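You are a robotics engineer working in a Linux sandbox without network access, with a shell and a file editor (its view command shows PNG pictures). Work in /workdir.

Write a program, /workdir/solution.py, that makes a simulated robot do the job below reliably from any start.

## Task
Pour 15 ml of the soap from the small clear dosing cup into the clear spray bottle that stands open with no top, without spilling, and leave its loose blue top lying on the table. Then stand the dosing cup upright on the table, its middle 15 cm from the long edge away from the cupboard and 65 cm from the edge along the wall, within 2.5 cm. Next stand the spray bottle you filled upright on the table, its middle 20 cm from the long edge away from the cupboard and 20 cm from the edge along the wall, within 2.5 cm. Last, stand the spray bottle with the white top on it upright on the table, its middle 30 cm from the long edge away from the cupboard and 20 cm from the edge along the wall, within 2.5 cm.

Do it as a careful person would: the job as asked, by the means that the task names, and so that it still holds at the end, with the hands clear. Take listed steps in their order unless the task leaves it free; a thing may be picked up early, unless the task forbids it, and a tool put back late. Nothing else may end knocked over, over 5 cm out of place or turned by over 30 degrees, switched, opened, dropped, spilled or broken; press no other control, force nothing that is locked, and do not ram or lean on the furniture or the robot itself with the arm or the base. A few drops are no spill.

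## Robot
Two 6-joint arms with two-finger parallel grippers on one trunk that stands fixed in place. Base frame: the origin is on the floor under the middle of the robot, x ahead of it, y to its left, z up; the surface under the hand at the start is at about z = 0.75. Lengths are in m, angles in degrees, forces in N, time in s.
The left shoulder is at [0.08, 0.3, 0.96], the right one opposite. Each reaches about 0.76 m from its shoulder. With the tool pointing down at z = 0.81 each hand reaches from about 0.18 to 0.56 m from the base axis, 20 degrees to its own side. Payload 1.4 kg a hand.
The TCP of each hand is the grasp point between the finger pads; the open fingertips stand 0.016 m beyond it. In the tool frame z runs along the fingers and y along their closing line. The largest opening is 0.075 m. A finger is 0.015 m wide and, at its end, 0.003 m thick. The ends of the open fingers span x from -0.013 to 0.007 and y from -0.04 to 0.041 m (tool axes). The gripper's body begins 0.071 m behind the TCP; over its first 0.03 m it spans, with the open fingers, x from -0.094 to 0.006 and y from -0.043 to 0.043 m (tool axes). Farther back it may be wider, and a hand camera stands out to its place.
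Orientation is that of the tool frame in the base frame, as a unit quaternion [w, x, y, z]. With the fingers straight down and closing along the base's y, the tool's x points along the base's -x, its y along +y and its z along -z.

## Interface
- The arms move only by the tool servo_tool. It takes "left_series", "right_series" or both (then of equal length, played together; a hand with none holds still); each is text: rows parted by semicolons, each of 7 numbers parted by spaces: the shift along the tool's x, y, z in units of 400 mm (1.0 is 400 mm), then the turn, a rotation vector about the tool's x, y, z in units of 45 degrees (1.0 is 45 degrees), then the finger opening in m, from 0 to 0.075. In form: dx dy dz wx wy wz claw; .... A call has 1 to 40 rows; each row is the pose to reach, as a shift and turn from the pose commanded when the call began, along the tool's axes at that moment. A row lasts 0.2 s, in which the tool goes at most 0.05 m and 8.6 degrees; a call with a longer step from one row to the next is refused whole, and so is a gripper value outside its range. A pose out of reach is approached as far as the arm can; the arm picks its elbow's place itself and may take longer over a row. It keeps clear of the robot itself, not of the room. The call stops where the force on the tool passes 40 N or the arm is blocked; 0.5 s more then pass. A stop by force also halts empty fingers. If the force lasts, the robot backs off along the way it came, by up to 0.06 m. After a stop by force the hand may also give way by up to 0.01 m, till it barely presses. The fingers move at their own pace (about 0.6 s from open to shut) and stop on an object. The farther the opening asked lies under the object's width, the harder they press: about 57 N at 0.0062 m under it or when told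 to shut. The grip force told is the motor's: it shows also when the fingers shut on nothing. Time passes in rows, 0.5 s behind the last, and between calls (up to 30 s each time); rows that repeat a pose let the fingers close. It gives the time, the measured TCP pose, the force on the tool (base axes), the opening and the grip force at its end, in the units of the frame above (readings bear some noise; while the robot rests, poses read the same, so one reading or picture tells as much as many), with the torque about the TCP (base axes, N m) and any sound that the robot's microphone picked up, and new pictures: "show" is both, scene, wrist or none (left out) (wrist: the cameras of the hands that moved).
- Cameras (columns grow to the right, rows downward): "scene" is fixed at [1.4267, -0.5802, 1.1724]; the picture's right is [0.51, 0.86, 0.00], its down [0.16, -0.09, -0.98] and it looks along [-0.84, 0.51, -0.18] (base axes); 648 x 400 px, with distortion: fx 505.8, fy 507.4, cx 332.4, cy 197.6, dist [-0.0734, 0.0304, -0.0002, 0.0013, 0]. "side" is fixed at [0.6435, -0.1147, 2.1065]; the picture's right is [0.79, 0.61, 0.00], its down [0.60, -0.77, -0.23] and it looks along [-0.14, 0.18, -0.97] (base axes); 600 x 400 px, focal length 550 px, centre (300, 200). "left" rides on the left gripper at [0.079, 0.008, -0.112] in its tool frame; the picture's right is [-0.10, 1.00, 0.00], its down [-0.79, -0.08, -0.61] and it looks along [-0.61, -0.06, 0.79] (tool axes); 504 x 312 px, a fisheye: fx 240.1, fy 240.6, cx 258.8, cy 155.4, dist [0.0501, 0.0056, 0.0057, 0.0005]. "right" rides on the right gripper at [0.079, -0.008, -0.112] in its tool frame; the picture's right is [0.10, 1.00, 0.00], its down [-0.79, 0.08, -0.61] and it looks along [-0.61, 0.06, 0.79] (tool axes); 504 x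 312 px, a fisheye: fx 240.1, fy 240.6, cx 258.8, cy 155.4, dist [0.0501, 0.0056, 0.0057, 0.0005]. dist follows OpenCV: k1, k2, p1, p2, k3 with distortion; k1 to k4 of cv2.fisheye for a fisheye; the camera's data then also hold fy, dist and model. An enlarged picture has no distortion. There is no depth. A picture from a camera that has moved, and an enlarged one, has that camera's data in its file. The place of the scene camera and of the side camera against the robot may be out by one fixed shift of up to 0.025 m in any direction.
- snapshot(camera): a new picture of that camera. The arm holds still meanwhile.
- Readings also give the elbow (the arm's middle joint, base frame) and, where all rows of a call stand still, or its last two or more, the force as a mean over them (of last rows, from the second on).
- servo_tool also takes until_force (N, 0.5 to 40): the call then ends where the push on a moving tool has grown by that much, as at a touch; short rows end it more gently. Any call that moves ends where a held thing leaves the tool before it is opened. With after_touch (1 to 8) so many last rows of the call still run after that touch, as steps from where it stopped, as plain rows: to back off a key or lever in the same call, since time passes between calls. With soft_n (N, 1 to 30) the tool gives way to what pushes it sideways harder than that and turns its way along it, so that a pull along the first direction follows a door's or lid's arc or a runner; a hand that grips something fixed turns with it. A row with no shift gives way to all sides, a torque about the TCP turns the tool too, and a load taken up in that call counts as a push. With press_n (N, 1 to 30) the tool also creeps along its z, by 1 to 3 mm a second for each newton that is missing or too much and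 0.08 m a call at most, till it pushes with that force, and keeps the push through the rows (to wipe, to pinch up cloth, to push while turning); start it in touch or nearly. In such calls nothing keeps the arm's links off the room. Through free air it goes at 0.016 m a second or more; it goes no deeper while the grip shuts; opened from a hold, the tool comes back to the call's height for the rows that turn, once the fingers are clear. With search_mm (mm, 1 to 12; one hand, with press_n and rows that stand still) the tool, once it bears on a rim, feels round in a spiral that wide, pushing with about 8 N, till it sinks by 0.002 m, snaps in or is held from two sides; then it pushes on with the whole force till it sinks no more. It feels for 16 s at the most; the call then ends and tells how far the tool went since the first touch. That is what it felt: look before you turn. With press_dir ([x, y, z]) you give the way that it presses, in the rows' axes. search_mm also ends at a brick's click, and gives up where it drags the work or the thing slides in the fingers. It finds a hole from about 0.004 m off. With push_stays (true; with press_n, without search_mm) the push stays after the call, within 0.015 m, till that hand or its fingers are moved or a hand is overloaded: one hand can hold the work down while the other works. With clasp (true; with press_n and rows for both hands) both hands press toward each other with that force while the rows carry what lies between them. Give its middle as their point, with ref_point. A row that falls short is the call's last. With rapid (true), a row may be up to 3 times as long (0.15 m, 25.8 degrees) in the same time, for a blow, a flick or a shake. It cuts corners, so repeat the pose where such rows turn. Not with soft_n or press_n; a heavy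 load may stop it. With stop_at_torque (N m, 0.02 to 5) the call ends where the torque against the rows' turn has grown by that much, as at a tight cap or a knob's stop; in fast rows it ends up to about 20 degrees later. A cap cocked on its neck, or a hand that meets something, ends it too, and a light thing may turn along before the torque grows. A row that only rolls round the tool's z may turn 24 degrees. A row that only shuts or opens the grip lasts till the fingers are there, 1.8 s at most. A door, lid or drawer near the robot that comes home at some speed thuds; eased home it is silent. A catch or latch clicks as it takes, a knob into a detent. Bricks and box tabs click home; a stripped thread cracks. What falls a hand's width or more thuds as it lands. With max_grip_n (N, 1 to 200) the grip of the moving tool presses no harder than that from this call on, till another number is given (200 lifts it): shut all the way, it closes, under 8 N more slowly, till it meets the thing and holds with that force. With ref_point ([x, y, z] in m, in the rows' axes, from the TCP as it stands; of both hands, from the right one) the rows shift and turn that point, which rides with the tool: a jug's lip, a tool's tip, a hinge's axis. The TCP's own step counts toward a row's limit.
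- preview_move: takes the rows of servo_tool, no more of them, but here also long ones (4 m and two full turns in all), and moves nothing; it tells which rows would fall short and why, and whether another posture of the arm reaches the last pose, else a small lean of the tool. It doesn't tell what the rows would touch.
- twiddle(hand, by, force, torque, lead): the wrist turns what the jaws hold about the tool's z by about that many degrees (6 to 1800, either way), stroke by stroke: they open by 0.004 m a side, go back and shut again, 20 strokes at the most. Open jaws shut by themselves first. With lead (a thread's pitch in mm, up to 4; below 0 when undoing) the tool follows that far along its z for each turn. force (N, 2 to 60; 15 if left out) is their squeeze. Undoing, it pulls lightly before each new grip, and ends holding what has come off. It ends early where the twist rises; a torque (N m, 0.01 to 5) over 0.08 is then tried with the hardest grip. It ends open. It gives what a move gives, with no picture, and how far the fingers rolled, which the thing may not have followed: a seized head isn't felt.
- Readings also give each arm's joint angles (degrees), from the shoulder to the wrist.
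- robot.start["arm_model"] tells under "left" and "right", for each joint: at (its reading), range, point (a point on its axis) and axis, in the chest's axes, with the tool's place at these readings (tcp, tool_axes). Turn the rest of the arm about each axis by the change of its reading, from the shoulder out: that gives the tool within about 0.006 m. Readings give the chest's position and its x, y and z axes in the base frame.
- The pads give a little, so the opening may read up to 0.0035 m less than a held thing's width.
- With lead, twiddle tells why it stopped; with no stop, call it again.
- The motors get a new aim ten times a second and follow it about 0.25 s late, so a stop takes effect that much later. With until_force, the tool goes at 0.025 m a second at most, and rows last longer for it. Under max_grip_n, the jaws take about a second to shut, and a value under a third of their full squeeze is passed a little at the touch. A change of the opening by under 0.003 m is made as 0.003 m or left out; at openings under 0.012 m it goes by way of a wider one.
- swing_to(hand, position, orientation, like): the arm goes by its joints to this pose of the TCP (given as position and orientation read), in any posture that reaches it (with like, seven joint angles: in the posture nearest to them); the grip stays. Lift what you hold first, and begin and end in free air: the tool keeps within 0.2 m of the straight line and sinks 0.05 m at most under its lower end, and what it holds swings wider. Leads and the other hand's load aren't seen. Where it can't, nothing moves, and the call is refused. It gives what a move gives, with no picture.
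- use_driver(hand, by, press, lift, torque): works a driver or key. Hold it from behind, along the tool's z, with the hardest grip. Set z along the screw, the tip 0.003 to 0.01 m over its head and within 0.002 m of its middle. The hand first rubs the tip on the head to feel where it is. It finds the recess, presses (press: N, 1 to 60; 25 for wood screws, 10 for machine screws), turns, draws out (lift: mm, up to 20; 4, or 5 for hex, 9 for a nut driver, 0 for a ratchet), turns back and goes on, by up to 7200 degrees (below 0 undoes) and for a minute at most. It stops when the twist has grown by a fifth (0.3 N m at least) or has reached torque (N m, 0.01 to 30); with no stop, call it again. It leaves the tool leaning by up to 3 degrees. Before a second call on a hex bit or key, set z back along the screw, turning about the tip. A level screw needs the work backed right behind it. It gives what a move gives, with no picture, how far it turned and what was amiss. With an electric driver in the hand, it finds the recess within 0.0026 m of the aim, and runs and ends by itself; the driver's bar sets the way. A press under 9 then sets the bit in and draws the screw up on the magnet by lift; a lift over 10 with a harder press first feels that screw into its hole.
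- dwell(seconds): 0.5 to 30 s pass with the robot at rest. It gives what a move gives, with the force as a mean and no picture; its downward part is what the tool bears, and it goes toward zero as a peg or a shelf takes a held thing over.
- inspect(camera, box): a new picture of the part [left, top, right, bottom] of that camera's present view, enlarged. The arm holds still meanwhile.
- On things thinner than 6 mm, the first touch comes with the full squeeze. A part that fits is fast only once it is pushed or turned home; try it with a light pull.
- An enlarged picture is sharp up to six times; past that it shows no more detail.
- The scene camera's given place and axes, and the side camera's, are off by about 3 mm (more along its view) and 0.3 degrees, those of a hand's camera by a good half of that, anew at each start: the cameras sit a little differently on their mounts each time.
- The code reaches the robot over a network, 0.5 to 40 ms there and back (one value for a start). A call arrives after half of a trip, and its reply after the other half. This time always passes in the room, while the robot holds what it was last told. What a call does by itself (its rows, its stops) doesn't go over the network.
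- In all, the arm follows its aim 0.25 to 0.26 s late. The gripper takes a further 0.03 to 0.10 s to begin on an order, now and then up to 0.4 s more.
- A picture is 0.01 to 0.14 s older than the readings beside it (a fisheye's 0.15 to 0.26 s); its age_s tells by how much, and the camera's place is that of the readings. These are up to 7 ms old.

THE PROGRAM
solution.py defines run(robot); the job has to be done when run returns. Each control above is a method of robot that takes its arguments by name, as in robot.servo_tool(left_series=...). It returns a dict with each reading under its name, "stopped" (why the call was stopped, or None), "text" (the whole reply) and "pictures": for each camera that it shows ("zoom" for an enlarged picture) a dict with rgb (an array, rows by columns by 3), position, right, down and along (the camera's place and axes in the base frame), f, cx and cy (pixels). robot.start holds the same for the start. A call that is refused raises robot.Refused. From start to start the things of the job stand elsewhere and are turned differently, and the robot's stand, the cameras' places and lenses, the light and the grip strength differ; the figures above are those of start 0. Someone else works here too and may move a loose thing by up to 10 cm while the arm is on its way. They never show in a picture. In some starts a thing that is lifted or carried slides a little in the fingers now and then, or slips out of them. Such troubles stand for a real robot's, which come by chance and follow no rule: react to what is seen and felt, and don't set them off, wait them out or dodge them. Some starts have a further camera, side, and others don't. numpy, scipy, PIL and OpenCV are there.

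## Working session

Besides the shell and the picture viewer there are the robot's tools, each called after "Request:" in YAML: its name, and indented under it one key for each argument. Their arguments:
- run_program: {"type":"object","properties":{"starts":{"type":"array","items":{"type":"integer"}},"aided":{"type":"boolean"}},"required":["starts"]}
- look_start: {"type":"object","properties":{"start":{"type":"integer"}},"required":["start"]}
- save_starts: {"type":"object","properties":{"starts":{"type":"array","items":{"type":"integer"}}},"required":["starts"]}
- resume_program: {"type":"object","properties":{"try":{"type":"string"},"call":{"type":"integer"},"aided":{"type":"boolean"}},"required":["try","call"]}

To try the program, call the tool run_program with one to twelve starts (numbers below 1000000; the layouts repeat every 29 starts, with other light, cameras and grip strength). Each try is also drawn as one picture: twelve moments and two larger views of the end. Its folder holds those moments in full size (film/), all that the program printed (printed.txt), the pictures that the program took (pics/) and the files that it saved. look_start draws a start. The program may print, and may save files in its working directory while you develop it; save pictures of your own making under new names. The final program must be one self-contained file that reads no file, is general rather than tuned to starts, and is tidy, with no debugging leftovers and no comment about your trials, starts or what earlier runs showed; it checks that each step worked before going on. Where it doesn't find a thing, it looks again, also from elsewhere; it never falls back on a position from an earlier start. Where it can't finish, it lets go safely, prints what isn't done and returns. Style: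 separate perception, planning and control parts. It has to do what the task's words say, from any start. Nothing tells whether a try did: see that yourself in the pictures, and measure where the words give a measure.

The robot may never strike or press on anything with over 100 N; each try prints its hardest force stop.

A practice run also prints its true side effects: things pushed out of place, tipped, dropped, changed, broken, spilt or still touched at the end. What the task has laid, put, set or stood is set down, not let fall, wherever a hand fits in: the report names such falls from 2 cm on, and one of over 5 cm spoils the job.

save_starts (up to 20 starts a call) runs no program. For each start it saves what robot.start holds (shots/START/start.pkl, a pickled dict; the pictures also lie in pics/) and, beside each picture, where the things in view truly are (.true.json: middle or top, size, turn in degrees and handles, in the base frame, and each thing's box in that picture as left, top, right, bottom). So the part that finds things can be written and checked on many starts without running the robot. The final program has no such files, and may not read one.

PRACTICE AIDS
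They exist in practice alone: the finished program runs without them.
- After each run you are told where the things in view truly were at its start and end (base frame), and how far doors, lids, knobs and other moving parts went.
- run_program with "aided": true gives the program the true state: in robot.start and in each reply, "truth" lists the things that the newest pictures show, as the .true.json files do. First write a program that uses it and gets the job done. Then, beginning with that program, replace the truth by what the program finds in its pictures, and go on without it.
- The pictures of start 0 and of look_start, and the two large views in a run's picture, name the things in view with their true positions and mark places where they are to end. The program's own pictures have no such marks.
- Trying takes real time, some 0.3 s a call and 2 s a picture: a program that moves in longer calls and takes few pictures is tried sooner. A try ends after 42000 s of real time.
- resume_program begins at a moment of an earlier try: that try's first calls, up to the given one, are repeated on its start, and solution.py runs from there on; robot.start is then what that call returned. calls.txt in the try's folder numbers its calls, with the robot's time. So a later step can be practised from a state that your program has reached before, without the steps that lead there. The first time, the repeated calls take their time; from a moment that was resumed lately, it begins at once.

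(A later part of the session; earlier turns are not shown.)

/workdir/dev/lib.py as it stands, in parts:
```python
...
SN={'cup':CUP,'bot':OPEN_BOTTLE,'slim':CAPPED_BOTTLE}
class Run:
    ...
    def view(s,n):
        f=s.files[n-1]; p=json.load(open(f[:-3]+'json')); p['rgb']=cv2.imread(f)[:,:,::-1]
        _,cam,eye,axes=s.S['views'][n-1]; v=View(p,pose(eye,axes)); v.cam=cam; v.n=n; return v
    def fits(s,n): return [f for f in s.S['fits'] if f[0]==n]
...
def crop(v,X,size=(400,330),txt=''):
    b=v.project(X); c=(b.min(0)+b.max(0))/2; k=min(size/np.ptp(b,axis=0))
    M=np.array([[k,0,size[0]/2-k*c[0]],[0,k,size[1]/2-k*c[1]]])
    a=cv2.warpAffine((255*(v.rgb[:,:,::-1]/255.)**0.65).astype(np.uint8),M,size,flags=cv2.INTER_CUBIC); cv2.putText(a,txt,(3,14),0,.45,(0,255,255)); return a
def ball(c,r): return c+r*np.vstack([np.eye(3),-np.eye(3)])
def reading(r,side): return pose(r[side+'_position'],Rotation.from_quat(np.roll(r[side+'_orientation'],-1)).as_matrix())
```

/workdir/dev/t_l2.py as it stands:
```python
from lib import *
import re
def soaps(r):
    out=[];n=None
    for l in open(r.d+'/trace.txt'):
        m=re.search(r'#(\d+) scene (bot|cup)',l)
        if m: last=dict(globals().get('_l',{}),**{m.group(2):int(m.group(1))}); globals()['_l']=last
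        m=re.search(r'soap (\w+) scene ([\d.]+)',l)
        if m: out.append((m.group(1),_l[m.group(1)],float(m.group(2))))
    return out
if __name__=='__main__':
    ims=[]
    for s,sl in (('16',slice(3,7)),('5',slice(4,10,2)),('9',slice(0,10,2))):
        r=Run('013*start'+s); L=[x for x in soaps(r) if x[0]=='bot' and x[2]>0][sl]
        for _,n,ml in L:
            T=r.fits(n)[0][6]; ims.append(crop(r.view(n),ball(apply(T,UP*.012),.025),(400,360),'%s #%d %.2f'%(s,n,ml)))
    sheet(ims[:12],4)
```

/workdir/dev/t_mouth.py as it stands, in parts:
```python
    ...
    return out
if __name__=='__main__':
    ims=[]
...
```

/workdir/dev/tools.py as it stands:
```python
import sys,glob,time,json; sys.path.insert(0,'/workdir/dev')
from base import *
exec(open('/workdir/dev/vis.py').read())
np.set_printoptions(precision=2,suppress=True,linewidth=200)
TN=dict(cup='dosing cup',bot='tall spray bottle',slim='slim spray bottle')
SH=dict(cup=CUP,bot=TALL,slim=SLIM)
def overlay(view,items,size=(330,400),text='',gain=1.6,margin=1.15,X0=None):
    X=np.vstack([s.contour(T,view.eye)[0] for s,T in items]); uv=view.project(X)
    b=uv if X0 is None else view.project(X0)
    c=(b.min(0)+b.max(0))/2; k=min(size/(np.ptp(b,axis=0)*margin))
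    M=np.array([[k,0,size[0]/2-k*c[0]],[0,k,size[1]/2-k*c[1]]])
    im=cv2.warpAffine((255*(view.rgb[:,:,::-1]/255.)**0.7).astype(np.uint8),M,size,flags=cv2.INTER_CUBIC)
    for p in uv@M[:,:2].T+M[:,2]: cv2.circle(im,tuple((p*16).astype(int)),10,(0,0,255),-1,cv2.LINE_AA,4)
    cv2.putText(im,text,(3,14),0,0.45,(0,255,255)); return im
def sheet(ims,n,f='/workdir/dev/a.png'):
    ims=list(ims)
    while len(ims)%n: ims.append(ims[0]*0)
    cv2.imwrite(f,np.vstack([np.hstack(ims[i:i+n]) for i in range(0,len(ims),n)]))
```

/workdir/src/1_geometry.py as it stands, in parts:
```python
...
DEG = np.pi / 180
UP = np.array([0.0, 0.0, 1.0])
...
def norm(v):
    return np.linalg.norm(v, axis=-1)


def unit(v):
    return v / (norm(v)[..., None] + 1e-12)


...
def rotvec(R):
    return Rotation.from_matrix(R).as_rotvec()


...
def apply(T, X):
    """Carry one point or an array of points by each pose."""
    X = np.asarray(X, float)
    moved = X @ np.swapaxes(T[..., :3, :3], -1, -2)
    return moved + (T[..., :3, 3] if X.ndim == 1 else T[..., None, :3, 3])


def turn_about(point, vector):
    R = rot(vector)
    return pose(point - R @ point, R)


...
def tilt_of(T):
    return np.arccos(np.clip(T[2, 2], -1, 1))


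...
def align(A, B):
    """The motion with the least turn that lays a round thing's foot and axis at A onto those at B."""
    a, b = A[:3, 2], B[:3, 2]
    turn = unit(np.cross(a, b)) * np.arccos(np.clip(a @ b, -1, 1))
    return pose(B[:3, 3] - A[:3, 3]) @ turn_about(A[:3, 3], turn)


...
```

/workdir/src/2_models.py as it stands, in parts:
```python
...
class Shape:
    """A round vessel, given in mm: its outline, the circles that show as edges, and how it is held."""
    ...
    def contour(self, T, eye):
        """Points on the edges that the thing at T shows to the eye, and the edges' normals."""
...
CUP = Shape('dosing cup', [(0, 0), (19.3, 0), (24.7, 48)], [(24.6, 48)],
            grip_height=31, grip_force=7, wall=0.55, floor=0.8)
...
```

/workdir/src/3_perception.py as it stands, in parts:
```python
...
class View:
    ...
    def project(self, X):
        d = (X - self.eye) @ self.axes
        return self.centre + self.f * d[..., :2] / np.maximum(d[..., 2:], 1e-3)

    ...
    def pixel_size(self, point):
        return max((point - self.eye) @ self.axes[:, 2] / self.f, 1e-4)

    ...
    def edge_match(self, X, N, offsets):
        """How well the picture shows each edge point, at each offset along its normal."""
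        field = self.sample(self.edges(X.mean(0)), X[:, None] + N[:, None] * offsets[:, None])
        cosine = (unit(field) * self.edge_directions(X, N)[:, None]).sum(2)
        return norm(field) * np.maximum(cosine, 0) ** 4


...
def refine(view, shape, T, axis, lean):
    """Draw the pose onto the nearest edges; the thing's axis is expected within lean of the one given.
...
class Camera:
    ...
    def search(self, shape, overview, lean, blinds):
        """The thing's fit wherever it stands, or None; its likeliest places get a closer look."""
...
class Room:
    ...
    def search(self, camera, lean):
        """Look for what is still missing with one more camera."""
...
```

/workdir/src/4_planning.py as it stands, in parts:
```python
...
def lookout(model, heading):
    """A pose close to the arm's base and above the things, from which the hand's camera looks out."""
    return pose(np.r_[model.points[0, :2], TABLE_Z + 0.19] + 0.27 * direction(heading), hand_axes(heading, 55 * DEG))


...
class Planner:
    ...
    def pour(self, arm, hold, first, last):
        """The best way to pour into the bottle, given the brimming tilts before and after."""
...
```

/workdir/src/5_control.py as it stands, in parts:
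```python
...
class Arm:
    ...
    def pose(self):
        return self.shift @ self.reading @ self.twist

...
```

View /workdir/dev/a.png

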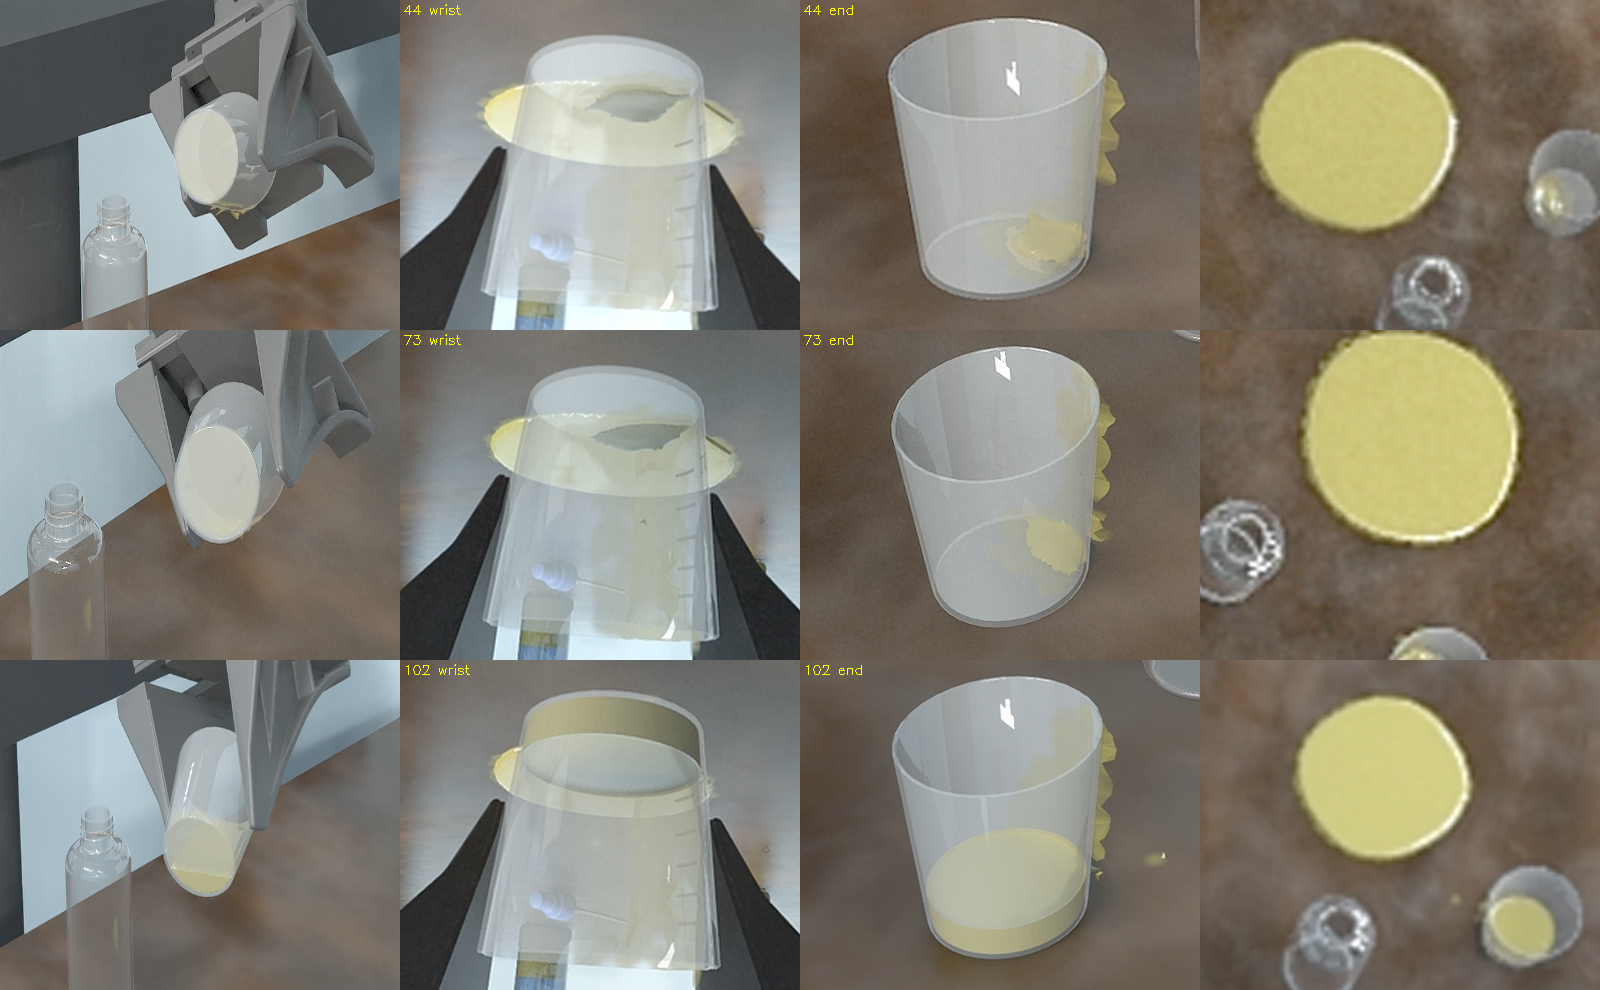

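```bash
cd /workdir/dev && cat > t.py <<'E'
from lib import *
import re
ims=[]
for s in (247,189,15,131,160):
    r=Run('015*start%d'%s); t=open(r.d+'/trace.txt').read()
    L=[(int(a),eval(b),int(c)) for a,b,c in re.findall(r'TRUE (\d+) (\[.*\]) (\d+)',t)]
    ml=[float(x) for x in re.findall(r'soap bot scene ([\d.]+)',t)]; print(s,[(l[2],m) for l,m in zip(L[2:],ml)])
    T=[f for f in r.S['fits'] if f[2]=='bot' and f[1]=='scene'][1][3]
    E=len(L)-7
    idx=[min(range(2,E+1),key=lambda i:abs(L[i][2]-a)) for a in (61,64,67,70,73,76)]+[E+3,E+4]
    for i in idx:
        n,lip,tl=L[i]; ims.append(crop(r.view(n),np.array([apply(T,UP*.07),apply(T,UP*.135)]),(200,270),'%s t%d'%(np.round(lip).astype(int),tl)))
sheet(ims,8)
E
python3 t.py
```

```text
247 [(56, 0.0), (56, 0.0), (57, 0.0), (58, 0.0), (59, 0.0), (60, 0.0), (61, 0.0), (62, 0.0), (63, 0.0), (64, 1.89), (65, 2.94), (66, 3.41), (67, 4.81), (68, 5.75), (69, 6.69), (70, 7.74), (71, 8.44), (72, 9.61), (73, 10.66), (74, 11.25), (75, 11.48), (76, 13.59), (76, 14.29), (76, 15.34), (76, 15.34), (76, 15.34), (60, 15.58)]
189 [(55, 0.0), (56, 0.0), (58, 0.0), (58, 0.0), (59, 0.0), (60, 0.0), (61, 0.0), (63, 0.0), (63, 0.32), (64, 1.32), (65, 2.71), (66, 3.53), (67, 4.46), (68, 5.4), (70, 6.69), (70, 7.5), (71, 8.09), (72, 9.02), (73, 9.73), (75, 10.31), (76, 10.78), (76, 12.53), (76, 14.41), (76, 14.99), (76, 14.99), (57, 15.69)]
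15 [(55, 0.0), (56, 0.0), (57, 0.0), (58, 0.0), (59, 0.0), (60, 0.0), (61, 0.0), (62, 0.0), (63, 0.0), (64, 0.98), (65, 2.13), (66, 2.47), (67, 3.88), (68, 4.7), (69, 6.1), (70, 6.8), (71, 7.27), (72, 8.09), (73, 9.61), (74, 9.96), (75, 10.19), (76, 13.35), (76, 13.94), (76, 14.87), (76, 14.87), (76, 14.87), (61, 15.34)]
131 [(55, 0.0), (56, 0.0), (57, 0.0), (58, 0.0), (59, 0.0), (60, 0.0), (60, 0.0), (62, 0.0), (63, 0.0), (64, 0.43), (65, 2.13), (66, 2.47), (67, 4.11), (67, 4.81), (69, 5.05), (70, 6.45), (71, 7.62), (72, 8.21), (73, 9.14), (74, 10.19), (74, 10.55), (76, 10.78), (76, 11.6), (76, 14.41), (76, 15.11), (76, 15.11), (60, 15.81)]
160 [(58, 0.0), (60, 0.0), (63, 0.0), (67, 0.32), (69, 1.78), (72, 2.94), (76, 6.45), (76, 8.91), (76, 13.12), (76, 13.82), (76, 13.82), (60, 15.23)]
```

View /workdir/dev/a.png

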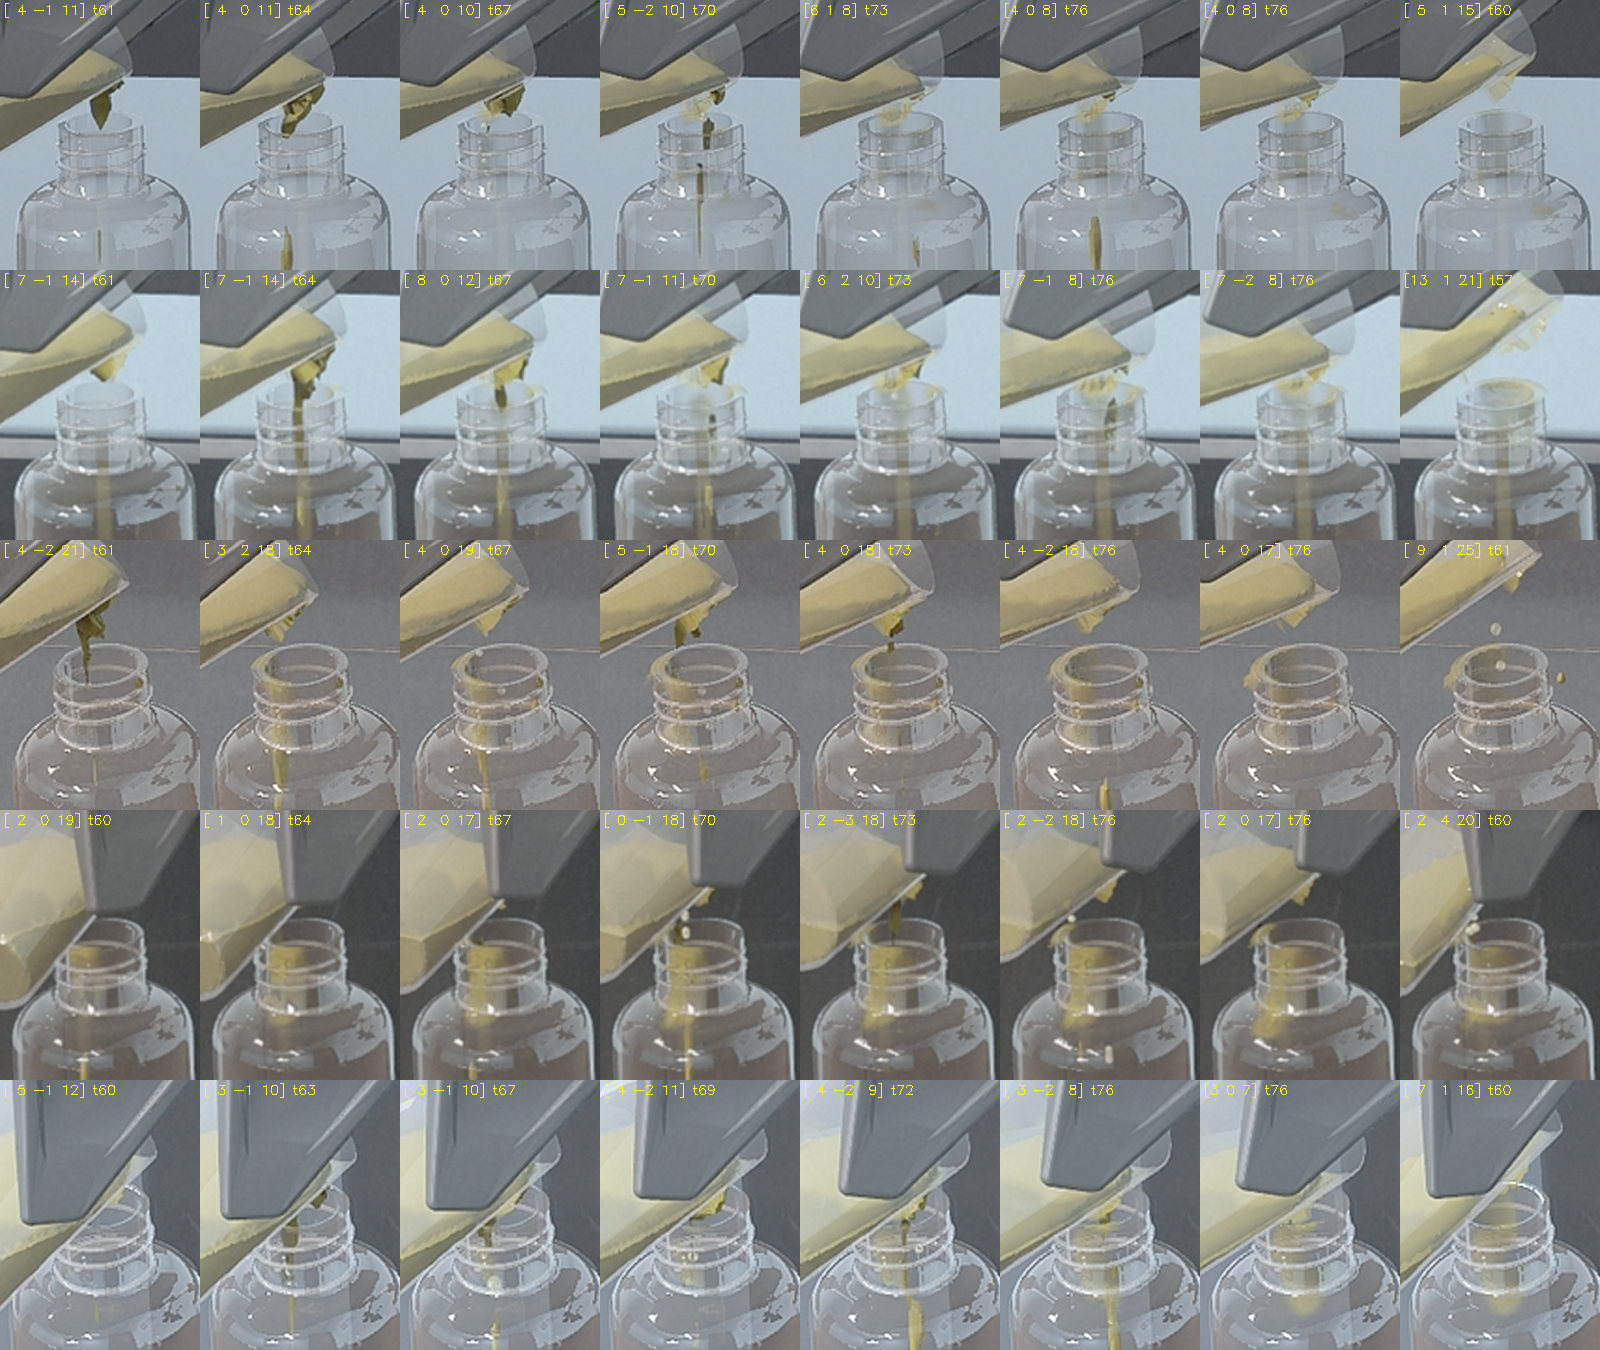

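```bash
cd /workdir/dev; cat > t.py <<'E'
from t_l2 import *
ims=[]
for g,k in (('015*t247',-1),('015*t160',-1),('015*t189',-1),('015*t131',-1),('013*t16',-1),('013*t15',-1),('013*t9',1),('013*t9',2)):
    r=Run(g); _,n,ml=[x for x in soaps(r) if x[0]=='cup'][k]
    T=r.fits(n)[0][6]; ims.append(crop(r.view(n),ball(apply(T,UP*.01),.024),(400,320),'%s %.2f'%(g,ml)))
r=Run('013*t0'); print([x for x in soaps(r) if x[2]>0])
sheet(ims,4)
E
python3 t.py
```

```text
[('cup', 25, 22.99), ('bot', 81, 3.29), ('cup', 115, 13.98), ('bot', 116, 7.97), ('bot', 130, 8.09), ('cup', 164, 13.98), ('bot', 165, 8.21), ('bot', 179, 8.21), ('cup', 213, 12.21), ('bot', 214, 8.21), ('cup', 258, 12.71), ('bot', 259, 8.09), ('bot', 273, 7.97), ('cup', 307, 12.08), ('bot', 308, 8.09), ('bot', 322, 8.09), ('bot', 326, 8.21)]
```

View /workdir/dev/a.png

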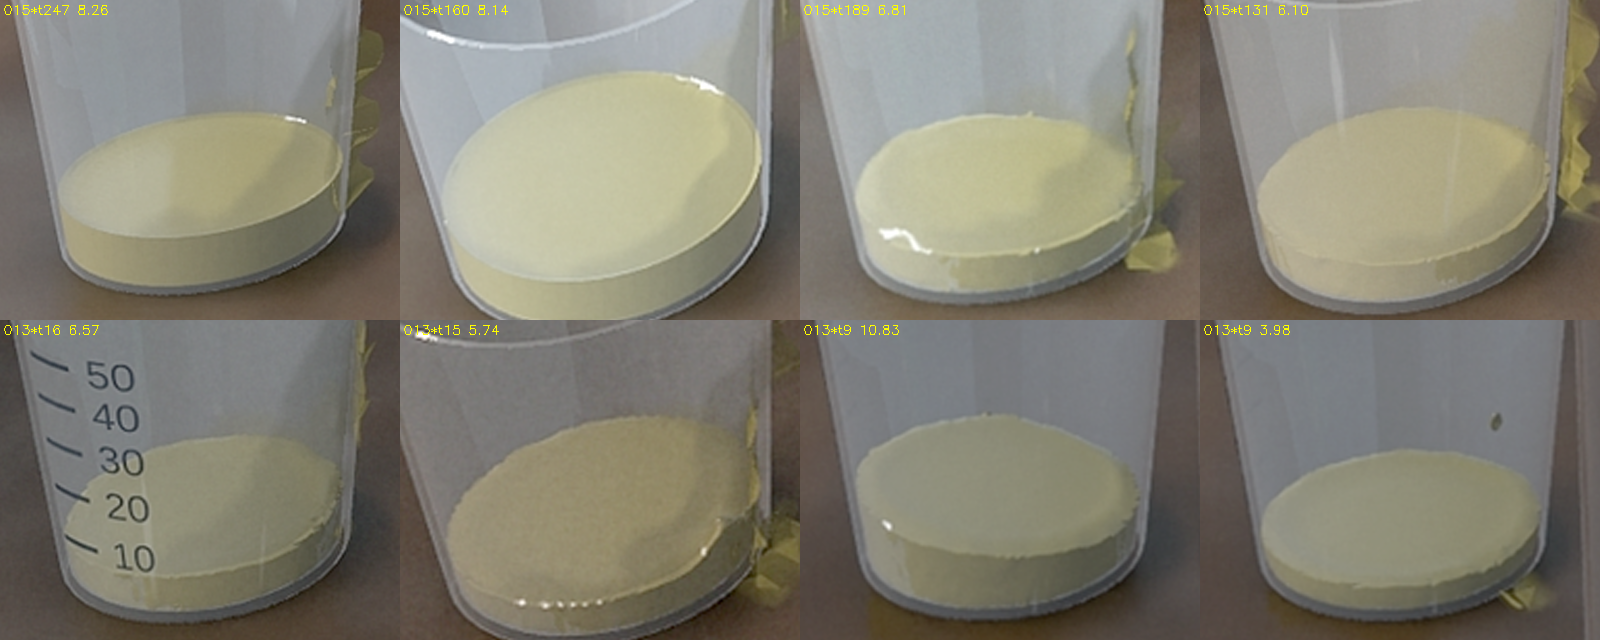

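```bash
cd /workdir/dev
cat > t.py <<'E'
from lib import *
r=Run('013*t20')
for name,kw,rep in r.S['calls']:
    if 100<rep['time']<127:
        t=[x for x in rep.get('truth') or [] if x['name']=='dosing cup']; H=reading(rep,'right')
        print(rep['time'],H[:3,3]*1e3,round(np.arcsin(-H[2,2])/DEG),rep['right_gripper_width'],t and (t[0]['centre'],t[0]['tilt']), [l for l in rep['text'].split('\n') if 'sound' in l or 'heard' in l or 'thud' in l])
for g in sorted(glob.glob('/workdir/runs/01[35]*')):
    r=Run(g.split('/')[-1]); o=[]
    for f in r.S['fits']:
        if f[1] in('left','right') and f[4]==0.02 and norm(apply(f[3],SN[f[2]].middle)-f[8])<.145:
            d=(apply(f[6],SN[f[2]].middle)-apply(f[3],SN[f[2]].middle))@f[9]*1e3; a=rotvec(align(f[3],f[6])[:3,:3])@f[9]/DEG
            if norm(d[:2])>2 or norm(a)>4: o.append('#%d %s %s %s'%(f[0],f[2],np.round(d).astype(int),np.round(a).astype(int)))
    print(g[-12:],*o[:6])
E
python3 t.py
```

```text
104.9 [455.1 -21.2 903.7] 44 0.0439 ([0.451, -0.015, 0.912], 10) []
110.9 [ 471.6 -105.6  799.1] 43 0.0429 ([0.463, -0.106, 0.823], 17) []
113.3 [ 473.3 -105.9  764.2] 44 0.0429 ([0.464, -0.104, 0.789], 17) []
114.7 [ 473.  -106.   758.5] 44 0.0429 ([0.464, -0.104, 0.783], 16) []
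116.0 [ 472.5 -105.8  753.2] 44 0.0429 ([0.463, -0.105, 0.778], 16) []
117.3 [ 475.4 -104.5  752.3] 43 0.0429 ([0.465, -0.104, 0.778], 13) []
119.0 [ 474.  -103.3  750.8] 44 0.0749 ([0.445, -0.103, 0.772], 83) []
124.9 [ 360.8 -291.4  936.6] 56 0.075 ([0.445, -0.103, 0.772], 83) []
126.2 [ 360.8 -291.4  936.6] 56 0.075 ([0.445, -0.103, 0.772], 83) []
s/013_start0 #35 bot [ 0 -3 -2] [-1  0  0] #271 cup [ 1 -2  2] [1 0 1]
/013_start15 #37 cup [-3  2 -4] [-3  0 -1]
/013_start16 #74 cup [-1  1 -4] [-4  0  0] #78 cup [ 0  1 -4] [-4  0  0] #122 slim [1 3 0] [-1  0  0]
/013_start20 #39 cup [-3  3  0] [-2  0 -2] #73 cup [ 1 10 -3] [0 0 0]
s/013_start5 #140 bot [-3  2 -2] [1 0 0] #141 bot [ 0 -3  6] [1 0 0] #143 bot [ 0  3 -6] [0 0 0] #160 bot [-2  2  0] [-1  0  0]
s/013_start9 #37 bot [-2  2  0] [0 0 0] #58 cup [-1  2  4] [2 0 0] #61 cup [-1 -4  6] [2 0 0] #68 cup [ 0 -4  7] [2 0 0] #175 cup [0 4 0] [-4  0  0] #247 cup [ 2  5 -3] [-4  0  3]
015_start102 #12 cup [-1  2  1] [1 0 0]
015_start131 #49 cup [ 5 -4  2] [-2  0  0]
/015_start15 #12 cup [-1  2  0] [2 0 0] #49 cup [ 3  5 -3] [1 0 0]
015_start160 #34 cup [5 3 0] [1 0 0]
015_start189 #48 cup [5 1 7] [0 0 1]
015_start247 #49 cup [ 4  1 -1] [-1  0  1]
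/015_start44
/015_start73
```

```bash
cd /workdir/dev && cat > t.py <<'E'
from lib import *
for g in sorted(glob.glob('/workdir/runs/01[035]*')):
    r=Run(g.split('/')[-1]); o=''; last=None
    for name,kw,rep in r.S['calls']:
        w=rep['right_gripper_width']*1e3
        if 41<w<50:
            if last is None: o+=' | F%.0f'%rep['right_finger_force']
            if last is None or abs(w-last)>.35: o+=' %.0f:%.1f'%(rep['time'],w); last=w
        else: last=None
    print(g[-12:],o)
r=Run('013*t20'); print([c[2]['text'] for c in r.S['calls'] if abs(c[2]['time']-119)<.1][0][:700])
E
python3 t.py
```

```text
/010_start16  | F8 41:45.0
s/013_start0  | F8 90:45.4 | F8 204:44.9 | F7 283:45.1 | F10 360:44.5 | F7 435:44.9 | F6 513:44.9
/013_start15  | F8 49:45.4
/013_start16  | F9 46:45.3
/013_start20  | F8 48:44.3 56:43.9 111:42.9
s/013_start5  | F7 92:45.2
s/013_start9  | F7 85:45.5 | F8 203:44.8 214:44.4 | F8 314:44.8 370:44.2 | F7 416:45.4 432:45.0 481:44.0
015_start102  | F8 24:44.2
015_start131  | F7 22:43.6
/015_start15  | F8 23:44.5
015_start160  | F8 22:44.5
015_start189  | F8 22:44.3
015_start247  | F8 23:44.2
/015_start44  | F8 21:44.1
/015_start73  | F8 24:44.1
time: 119.0
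left_position: [0.3296, 0.2983, 0.9418]
left_orientation: [0.303, 0.002, 0.953, -0.004]
left_force: [1.5, 0.0, 1.0]
left_mean force: [2.47, 0.22, 1.2]
left_ft_torque: [0.01, 0.06, -0.02]
left_gripper_width: 0.075
left_finger_force: 0.1
left_joint angles: [0.0, -22.8, 0.0, 135.7, 31.8, 89.5, 0.0]
left_elbow: [-0.0221, 0.2999, 1.203]
right_position: [0.474, -0.1033, 0.7508]
right_orientation: [0.375, -0.213, 0.894, 0.12]
right_force: [-3.8, -1.8, 4.6]
right_mean force: [-3.88, -1.38, 4.6]
right_ft_torque: [-0.19, -0.18, -0.17]
right_gripper_width: 0.0749
right_finger_force: 0.0
right_joint angles: [23.5, 39.0, 0.0, 123.8, -28.9, 84.4, -0.9]
right_elbow: [0.231, -0.2261, 1.1652]
rig
```

```bash
cd /workdir/dev && cat > t_hold.py <<'E'
from lib import *
import copy
def sharp(view,shape,T):
    X,N=view.contour(shape,T); px=view.pixel_size(X.mean(0)); w=max(.0003,px)
    off=np.linspace(-2,2,9)*w
    s=(view.edge_match(X,N,off)*np.exp(-.5*(off/w)**2)).max(1)
    uv=view.project(X)*px; D=cdist(uv,uv); far=cdist(X,X)>.008
    t=unit(view.project(X+1e-3*np.cross(N,X-view.eye))-view.project(X)); d=uv[None]-uv[:,None]
    across=np.abs(d[...,0]*t[:,None,1]-d[...,1]*t[:,None,0])
    twin=(far&(D<.002)&(across<.0008)).any(1)
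    return ((s-.15)/(1+twin)).sum()/len(s)
def holds(r):
    return [f for f in r.S['fits'] if f[1]=='right' and f[2]=='cup' and f[4]==0.02 and norm(apply(f[3],CUP.middle)-f[8])<.145]
if __name__=='__main__':
  for s in sys.argv[1:]:
    r=Run('013*t'+s); print(s)
    for f in holds(r)[:13]:
        v=r.view(f[0]); v.eye,v.axes,v.blinds=f[8],f[9],f[10]; T=f[6]; top=apply(T,UP*.048); ray=unit(top-v.eye); ax=unit(np.cross(ray,T[:3,2]))
        def desc(T):
            top=apply(T,UP*.048); ray=unit(top-v.eye); a=T[:3,2]@v.axes
            return 'el %5.1f roll %4.1f top %s'%(np.arcsin(-ray@T[:3,2])/DEG,np.arcsin(a[0])/DEG,np.round((top-v.eye)@v.axes*1e3,1))
        C=[refine(v,CUP,(P:=turn_about(top,ax*k*DEG)@T),P[:3,2],3*DEG) for k in range(-18,19,3)]
        S=[sharp(v,CUP,c.pose) for c in C]; b=int(np.argmax(S))
        el=[np.arcsin(-unit(apply(c.pose,UP*.048)-v.eye)@c.pose[:3,2])/DEG for c in C]
        o=max([(S[i],el[i]) for i in range(len(C)) if abs(el[i]-el[b])>1.5])
        print('#%3d old %.2f %s | new %.2f %s | 2nd %.2f el %.1f'%(f[0],sharp(v,CUP,T),desc(T)[:18],S[b],desc(C[b].pose),*o))
E
python3 t_hold.py 20 9 16 15
```

```text
20
# 36 old 0.53 el  -3.4 roll -3.9 | new 0.53 el  -3.4 roll -3.8 top [ -1.8  13.6 137.7] | 2nd 0.52 el 3.6
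# 37 old 0.41 el  -0.0 roll -3.9 | new 0.53 el   2.6 roll -3.8 top [ -1.9  13.3 134.9] | 2nd 0.49 el -2.3
# 39 old 0.14 el  -2.7 roll -2.3 | new 0.24 el  11.1 roll -1.8 top [ -2.7  14.  140.6] | 2nd 0.23 el 13.2
# 42 old 0.26 el  -1.1 roll -3.5 | new 0.43 el   3.5 roll -2.0 top [ -2.6  16.5 135.1] | 2nd 0.41 el 7.0
# 46 old 0.30 el  -0.1 roll -1.3 | new 0.48 el   6.2 roll -1.3 top [ -2.2  15.8 135.8] | 2nd 0.47 el 3.0
# 50 old 0.25 el  -0.0 roll -1.4 | new 0.44 el   6.3 roll -1.4 top [ -2.2  15.8 135.8] | 2nd 0.43 el 2.7
# 54 old 0.30 el  -0.1 roll -1.2 | new 0.47 el   3.2 roll -1.1 top [ -2.   16.7 134.8] | 2nd 0.45 el 5.1
# 58 old 0.31 el  -0.2 roll -1.3 | new 0.48 el   3.2 roll -1.2 top [ -2.1  16.7 134.8] | 2nd 0.44 el 7.8
# 62 old 0.26 el  -0.2 roll -2.3 | new 0.45 el   3.2 roll -1.8 top [ -2.6  16.7 134.7] | 2nd 0.41 el 7.9
# 66 old 0.36 el  -0.2 roll -0.8 | new 0.51 el   5.7 roll -0.9 top [ -2.2  17.5 134. ] | 2nd 0.46 el 10.1
# 70 old 0.36 el  -0.2 roll -0.9 | new 0.51 el   5.7 roll -0.9 top [ -2.2  17.5 134. ] | 2nd 0.40 el 12.2
# 73 old 0.20 el  -6.8 roll -2.0 | new 0.30 el   7.3 roll  0.3 top [ -2.9  26.8 131.4] | 2nd 0.23 el 0.5
9
# 58 old 0.30 el   0.5 roll -4.2 | new 0.52 el   9.2 roll -4.5 top [ -2.4   8.3 137.9] | 2nd 0.50 el 5.5
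# 59 old 0.29 el   0.4 roll -4.1 | new 0.52 el   9.3 roll -4.3 top [ -2.3   8.4 138.2] | 2nd 0.51 el 5.0
# 61 old 0.19 el   0.3 roll -4.0 | new 0.30 el   4.8 roll -3.4 top [ -3.    9.6 137.8] | 2nd 0.29 el 11.5
# 68 old 0.38 el   0.3 roll -3.8 | new 0.51 el   5.1 roll -4.3 top [ -2.3   9.5 137.8] | 2nd 0.49 el 9.5
#139 old 0.40 el  -2.4 roll -4.4 | new 0.43 el   2.7 roll -4.3 top [ -2.1  10.8 132.7] | 2nd 0.40 el -2.4
#140 old 0.37 el  -1.3 roll -4.2 | new 0.39 el   1.6 roll -4.1 top [ -1.9  10.4 133.5] | 2nd 0.36 el -1.9
#142 old 0.29 el  -0.2 roll -4.2 | new 0.29 el   0.1 roll -4.2 top [ -2.1  11.  136.4] | 2nd 0.23 el 6.3
#145 old 0.41 el  -0.1 roll -4.5 | new 0.41 el   6.6 roll -4.0 top [ -1.9   9.3 136. ] | 2nd 0.41 el 0.1
#149 old 0.45 el   0.0 roll -4.3 | new 0.46 el   6.1 roll -4.1 top [ -1.8   9.5 135.6] | 2nd 0.45 el 0.4
#153 old 0.43 el  -0.0 roll -4.4 | new 0.44 el   6.6 roll -4.0 top [ -1.8   9.3 135.7] | 2nd 0.44 el 0.6
#157 old 0.44 el  -0.0 roll -4.4 | new 0.46 el   6.4 roll -4.1 top [ -1.9   9.4 135.7] | 2nd 0.44 el 0.4
#161 old 0.41 el  -0.0 roll -4.4 | new 0.44 el   6.4 roll -4.0 top [ -1.9   9.4 135.8] | 2nd 0.42 el 0.4
#165 old 0.42 el  -0.0 roll -4.3 | new 0.44 el   6.5 roll -3.8 top [ -1.8   9.3 135.9] | 2nd 0.43 el 0.4
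16
# 36 old 0.52 el  -3.5 roll -4.0 | new 0.52 el  -3.6 roll -4.0 top [ -1.3  12.6 139.2] | 2nd 0.49 el 3.6
# 37 old 0.47 el  -3.3 roll -4.3 | new 0.54 el   3.3 roll -4.3 top [ -1.7  12.7 134.3] | 2nd 0.47 el -3.3
# 39 old 0.25 el  -3.1 roll -4.2 | new 0.25 el   4.1 roll -3.7 top [ -2.4  12.6 135.1] | 2nd 0.24 el -3.0
# 42 old 0.43 el  -3.1 roll -4.2 | new 0.52 el   3.2 roll -4.3 top [ -1.6  12.6 134.9] | 2nd 0.43 el -3.0
# 46 old 0.42 el  -3.0 roll -4.2 | new 0.50 el   3.2 roll -4.2 top [ -1.5  12.6 134.8] | 2nd 0.42 el -3.0
# 50 old 0.41 el  -3.1 roll -4.2 | new 0.46 el   3.1 roll -4.2 top [ -1.5  12.6 134.7] | 2nd 0.41 el -3.1
# 54 old 0.32 el  -0.1 roll -4.3 | new 0.46 el   3.6 roll -4.3 top [ -1.6  12.5 134.8] | 2nd 0.39 el -3.3
# 58 old 0.30 el  -0.1 roll -4.3 | new 0.45 el   3.6 roll -4.3 top [ -1.6  12.5 134.7] | 2nd 0.39 el -3.3
# 62 old 0.30 el  -0.1 roll -4.4 | new 0.41 el   4.8 roll -4.1 top [ -1.5  12.2 135.2] | 2nd 0.35 el -3.4
# 66 old 0.29 el  -0.1 roll -4.5 | new 0.45 el   3.8 roll -4.4 top [ -1.7  12.4 134.9] | 2nd 0.41 el -3.2
# 70 old 0.32 el  -0.1 roll -4.5 | new 0.45 el   3.7 roll -4.3 top [ -1.6  12.5 134.8] | 2nd 0.40 el -3.2
# 74 old 0.33 el  -0.0 roll -4.4 | new 0.47 el   3.7 roll -4.2 top [ -1.6  12.5 134.8] | 2nd 0.43 el -3.2
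# 78 old 0.32 el  -0.1 roll -4.5 | new 0.46 el   3.7 roll -4.3 top [ -1.7  12.5 134.7] | 2nd 0.41 el -3.2
15
# 37 old 0.30 el  -0.1 roll -4.0 | new 0.37 el   6.4 roll -3.2 top [ -3.3  10.9 134.4] | 2nd 0.35 el 4.0
# 38 old 0.28 el   0.1 roll -2.8 | new 0.37 el   6.4 roll -3.1 top [ -3.3  11.  134.4] | 2nd 0.36 el 3.8
# 40 old 0.29 el   0.2 roll -3.7 | new 0.32 el   3.0 roll -3.9 top [ -3.6  12.  132.5] | 2nd 0.30 el -2.5
# 43 old 0.39 el   0.2 roll -4.1 | new 0.49 el   3.3 roll -4.2 top [ -3.5  11.8 133. ] | 2nd 0.47 el -2.6
# 47 old 0.41 el   0.2 roll -4.0 | new 0.46 el   5.2 roll -4.0 top [ -3.3  11.2 133.6] | 2nd 0.43 el -2.7
# 51 old 0.39 el   0.2 roll -4.0 | new 0.44 el   5.2 roll -4.0 top [ -3.4  11.2 133.6] | 2nd 0.43 el -2.8
# 55 old 0.39 el   0.2 roll -4.0 | new 0.44 el   4.8 roll -3.9 top [ -3.3  11.3 133.5] | 2nd 0.39 el 0.5
# 59 old 0.40 el   0.3 roll -3.9 | new 0.46 el   4.8 roll -4.0 top [ -3.3  11.3 133.5] | 2nd 0.40 el 0.3
# 63 old 0.38 el   0.2 roll -4.4 | new 0.45 el   4.7 roll -4.0 top [ -3.4  11.3 133.5] | 2nd 0.38 el 7.2
# 67 old 0.38 el   0.2 roll -4.3 | new 0.44 el   4.3 roll -4.1 top [ -3.5  11.5 133.2] | 2nd 0.38 el 0.5
# 71 old 0.40 el   0.2 roll -4.1 | new 0.44 el   5.1 roll -3.8 top [ -3.3  11.2 133.6] | 2nd 0.40 el 0.2
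# 75 old 0.39 el   0.2 roll -4.1 | new 0.44 el   5.1 roll -3.9 top [ -3.3  11.2 133.6] | 2nd 0.39 el 0.3
# 78 old 0.25 el   0.5 roll -3.8 | new 0.31 el   1.9 roll -3.7 top [ -3.5  12.2 132.8] | 2nd 0.30 el -2.0
```

```bash
cd /workdir/dev
cat > t_sc.py <<'E'
from t_hold import *
import re
CUP2=Shape('c',[(0, 0), (19.3, 0), (24.7, 48)], [(24.6, 48),(19.2,.3)],31,7)
def tilted(r):
    out=[]
    for l in open(r.d+'/trace.txt'):
        m=re.search(r'#(\d+) scene cup',l)
        if m: n=int(m.group(1))
        m=re.search(r'WATCH.* (\d+)$',l)
        if m: out.append((n,int(m.group(1))))
    return out
if __name__=='__main__':
  ims=[]
  for s in ('20','9','16','15','5','0'):
    r=Run('013*t'+s); L=tilted(r); L=[x for i,x in enumerate(L) if i==0 or x[0]!=L[i-1][0]][:9]; rows=[[],[],[]]
    for i,(n,true) in enumerate(L):
        f=r.fits(n)[0]; v=r.view(n); v.eye,v.axes,v.blinds=f[8],f[9],f[10]; T=f[6]; mid=apply(T,CUP.middle); rows[0].append(tilt_of(T)/DEG-true)
        for k,sh in ((1,CUP),(2,CUP2)):
            C=[refine(v,sh,(P:=turn_about(mid,T[:3,:3]@[a,b,0]*DEG)@T),P[:3,2],15*DEG) for a,b in ((0,0),(5,0),(-5,0),(0,5),(0,-5))]
            b=max(C,key=lambda c:sharp(v,sh,c.pose)); rows[k].append(tilt_of(b.pose)/DEG-true)
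        if i in(1,len(L)-1): ims.append(overlay(v,[(CUP2,b.pose)],(260,260),'%s #%d %.2f'%(s,n,b.score)))
    print(s); [print('  ',np.round(x,1)) for x in rows]
  sheet(ims,6)
E
python3 t_sc.py
```

```text
20
   [0.2 2.5 3.8 4.2 4.2 4.8 7.5 7.6]
   [ 2.2  4.2  0.5  0.8  6.3  8.7  8.8 10.1]
   [-2.4 -2.8 -2.5 -3.4 -2.9 -2.9 -2.5 -3.1]
9
   [ 3.   0.9  0.4 -0.4  1.6  0.9 -0.   0.9  2.5]
   [-2.6 -0.1 -0.1 -0.9 -0.5 -0.2  2.1  2.5  1.5]
   [-2.  -0.1 -0.2 -0.4  0.8  2.4  1.6  1.4 -0.1]
16
   [-0.5  0.4  0.5  0.4 -0.5  0.2  0.2  0.5 -0.2]
   [ 0.   0.4  0.6  0.4 -1.1  0.2 -0.6 -0.9 -1.7]
   [ 0.1  0.2 -0.1 -0.5 -1.4 -1.  -0.9 -1.  -1.6]
15
   [-1.2 -1.7 -1.7 -1.5 -1.9 -1.3 -2.  -2.1 -2.1]
   [ 0.6 -1.4 -1.4 -1.3 -0.1  0.6 -1.7 -2.2  1.2]
   [-1.3 -1.7 -1.5  0.7  1.2  1.   1.5  1.  -0.6]
5
   [ 0.4 -1.1 -0.6 -2.1 -1.2 -2.3 -1.6 -2.  -1.9]
   [ 0.8 -0.9 -0.4 -1.8 -1.  -2.1 -1.3 -1.8 -1.8]
   [-1.8 -1.5 -0.9 -2.1 -1.6 -2.5 -1.9 -2.4 -2.3]
0
   [ 0.2  0.7  0.9  0.7  0.9  1.5 -0.3  0.3  0.8]
   [ 0.3  0.7  1.2  0.3 -0.6  2.9 -0.2  0.7  1.4]
   [-3.6  0.3 -3.5 -3.8 -2.5 -3.3 -1.9 -2.5 -1.9]
```

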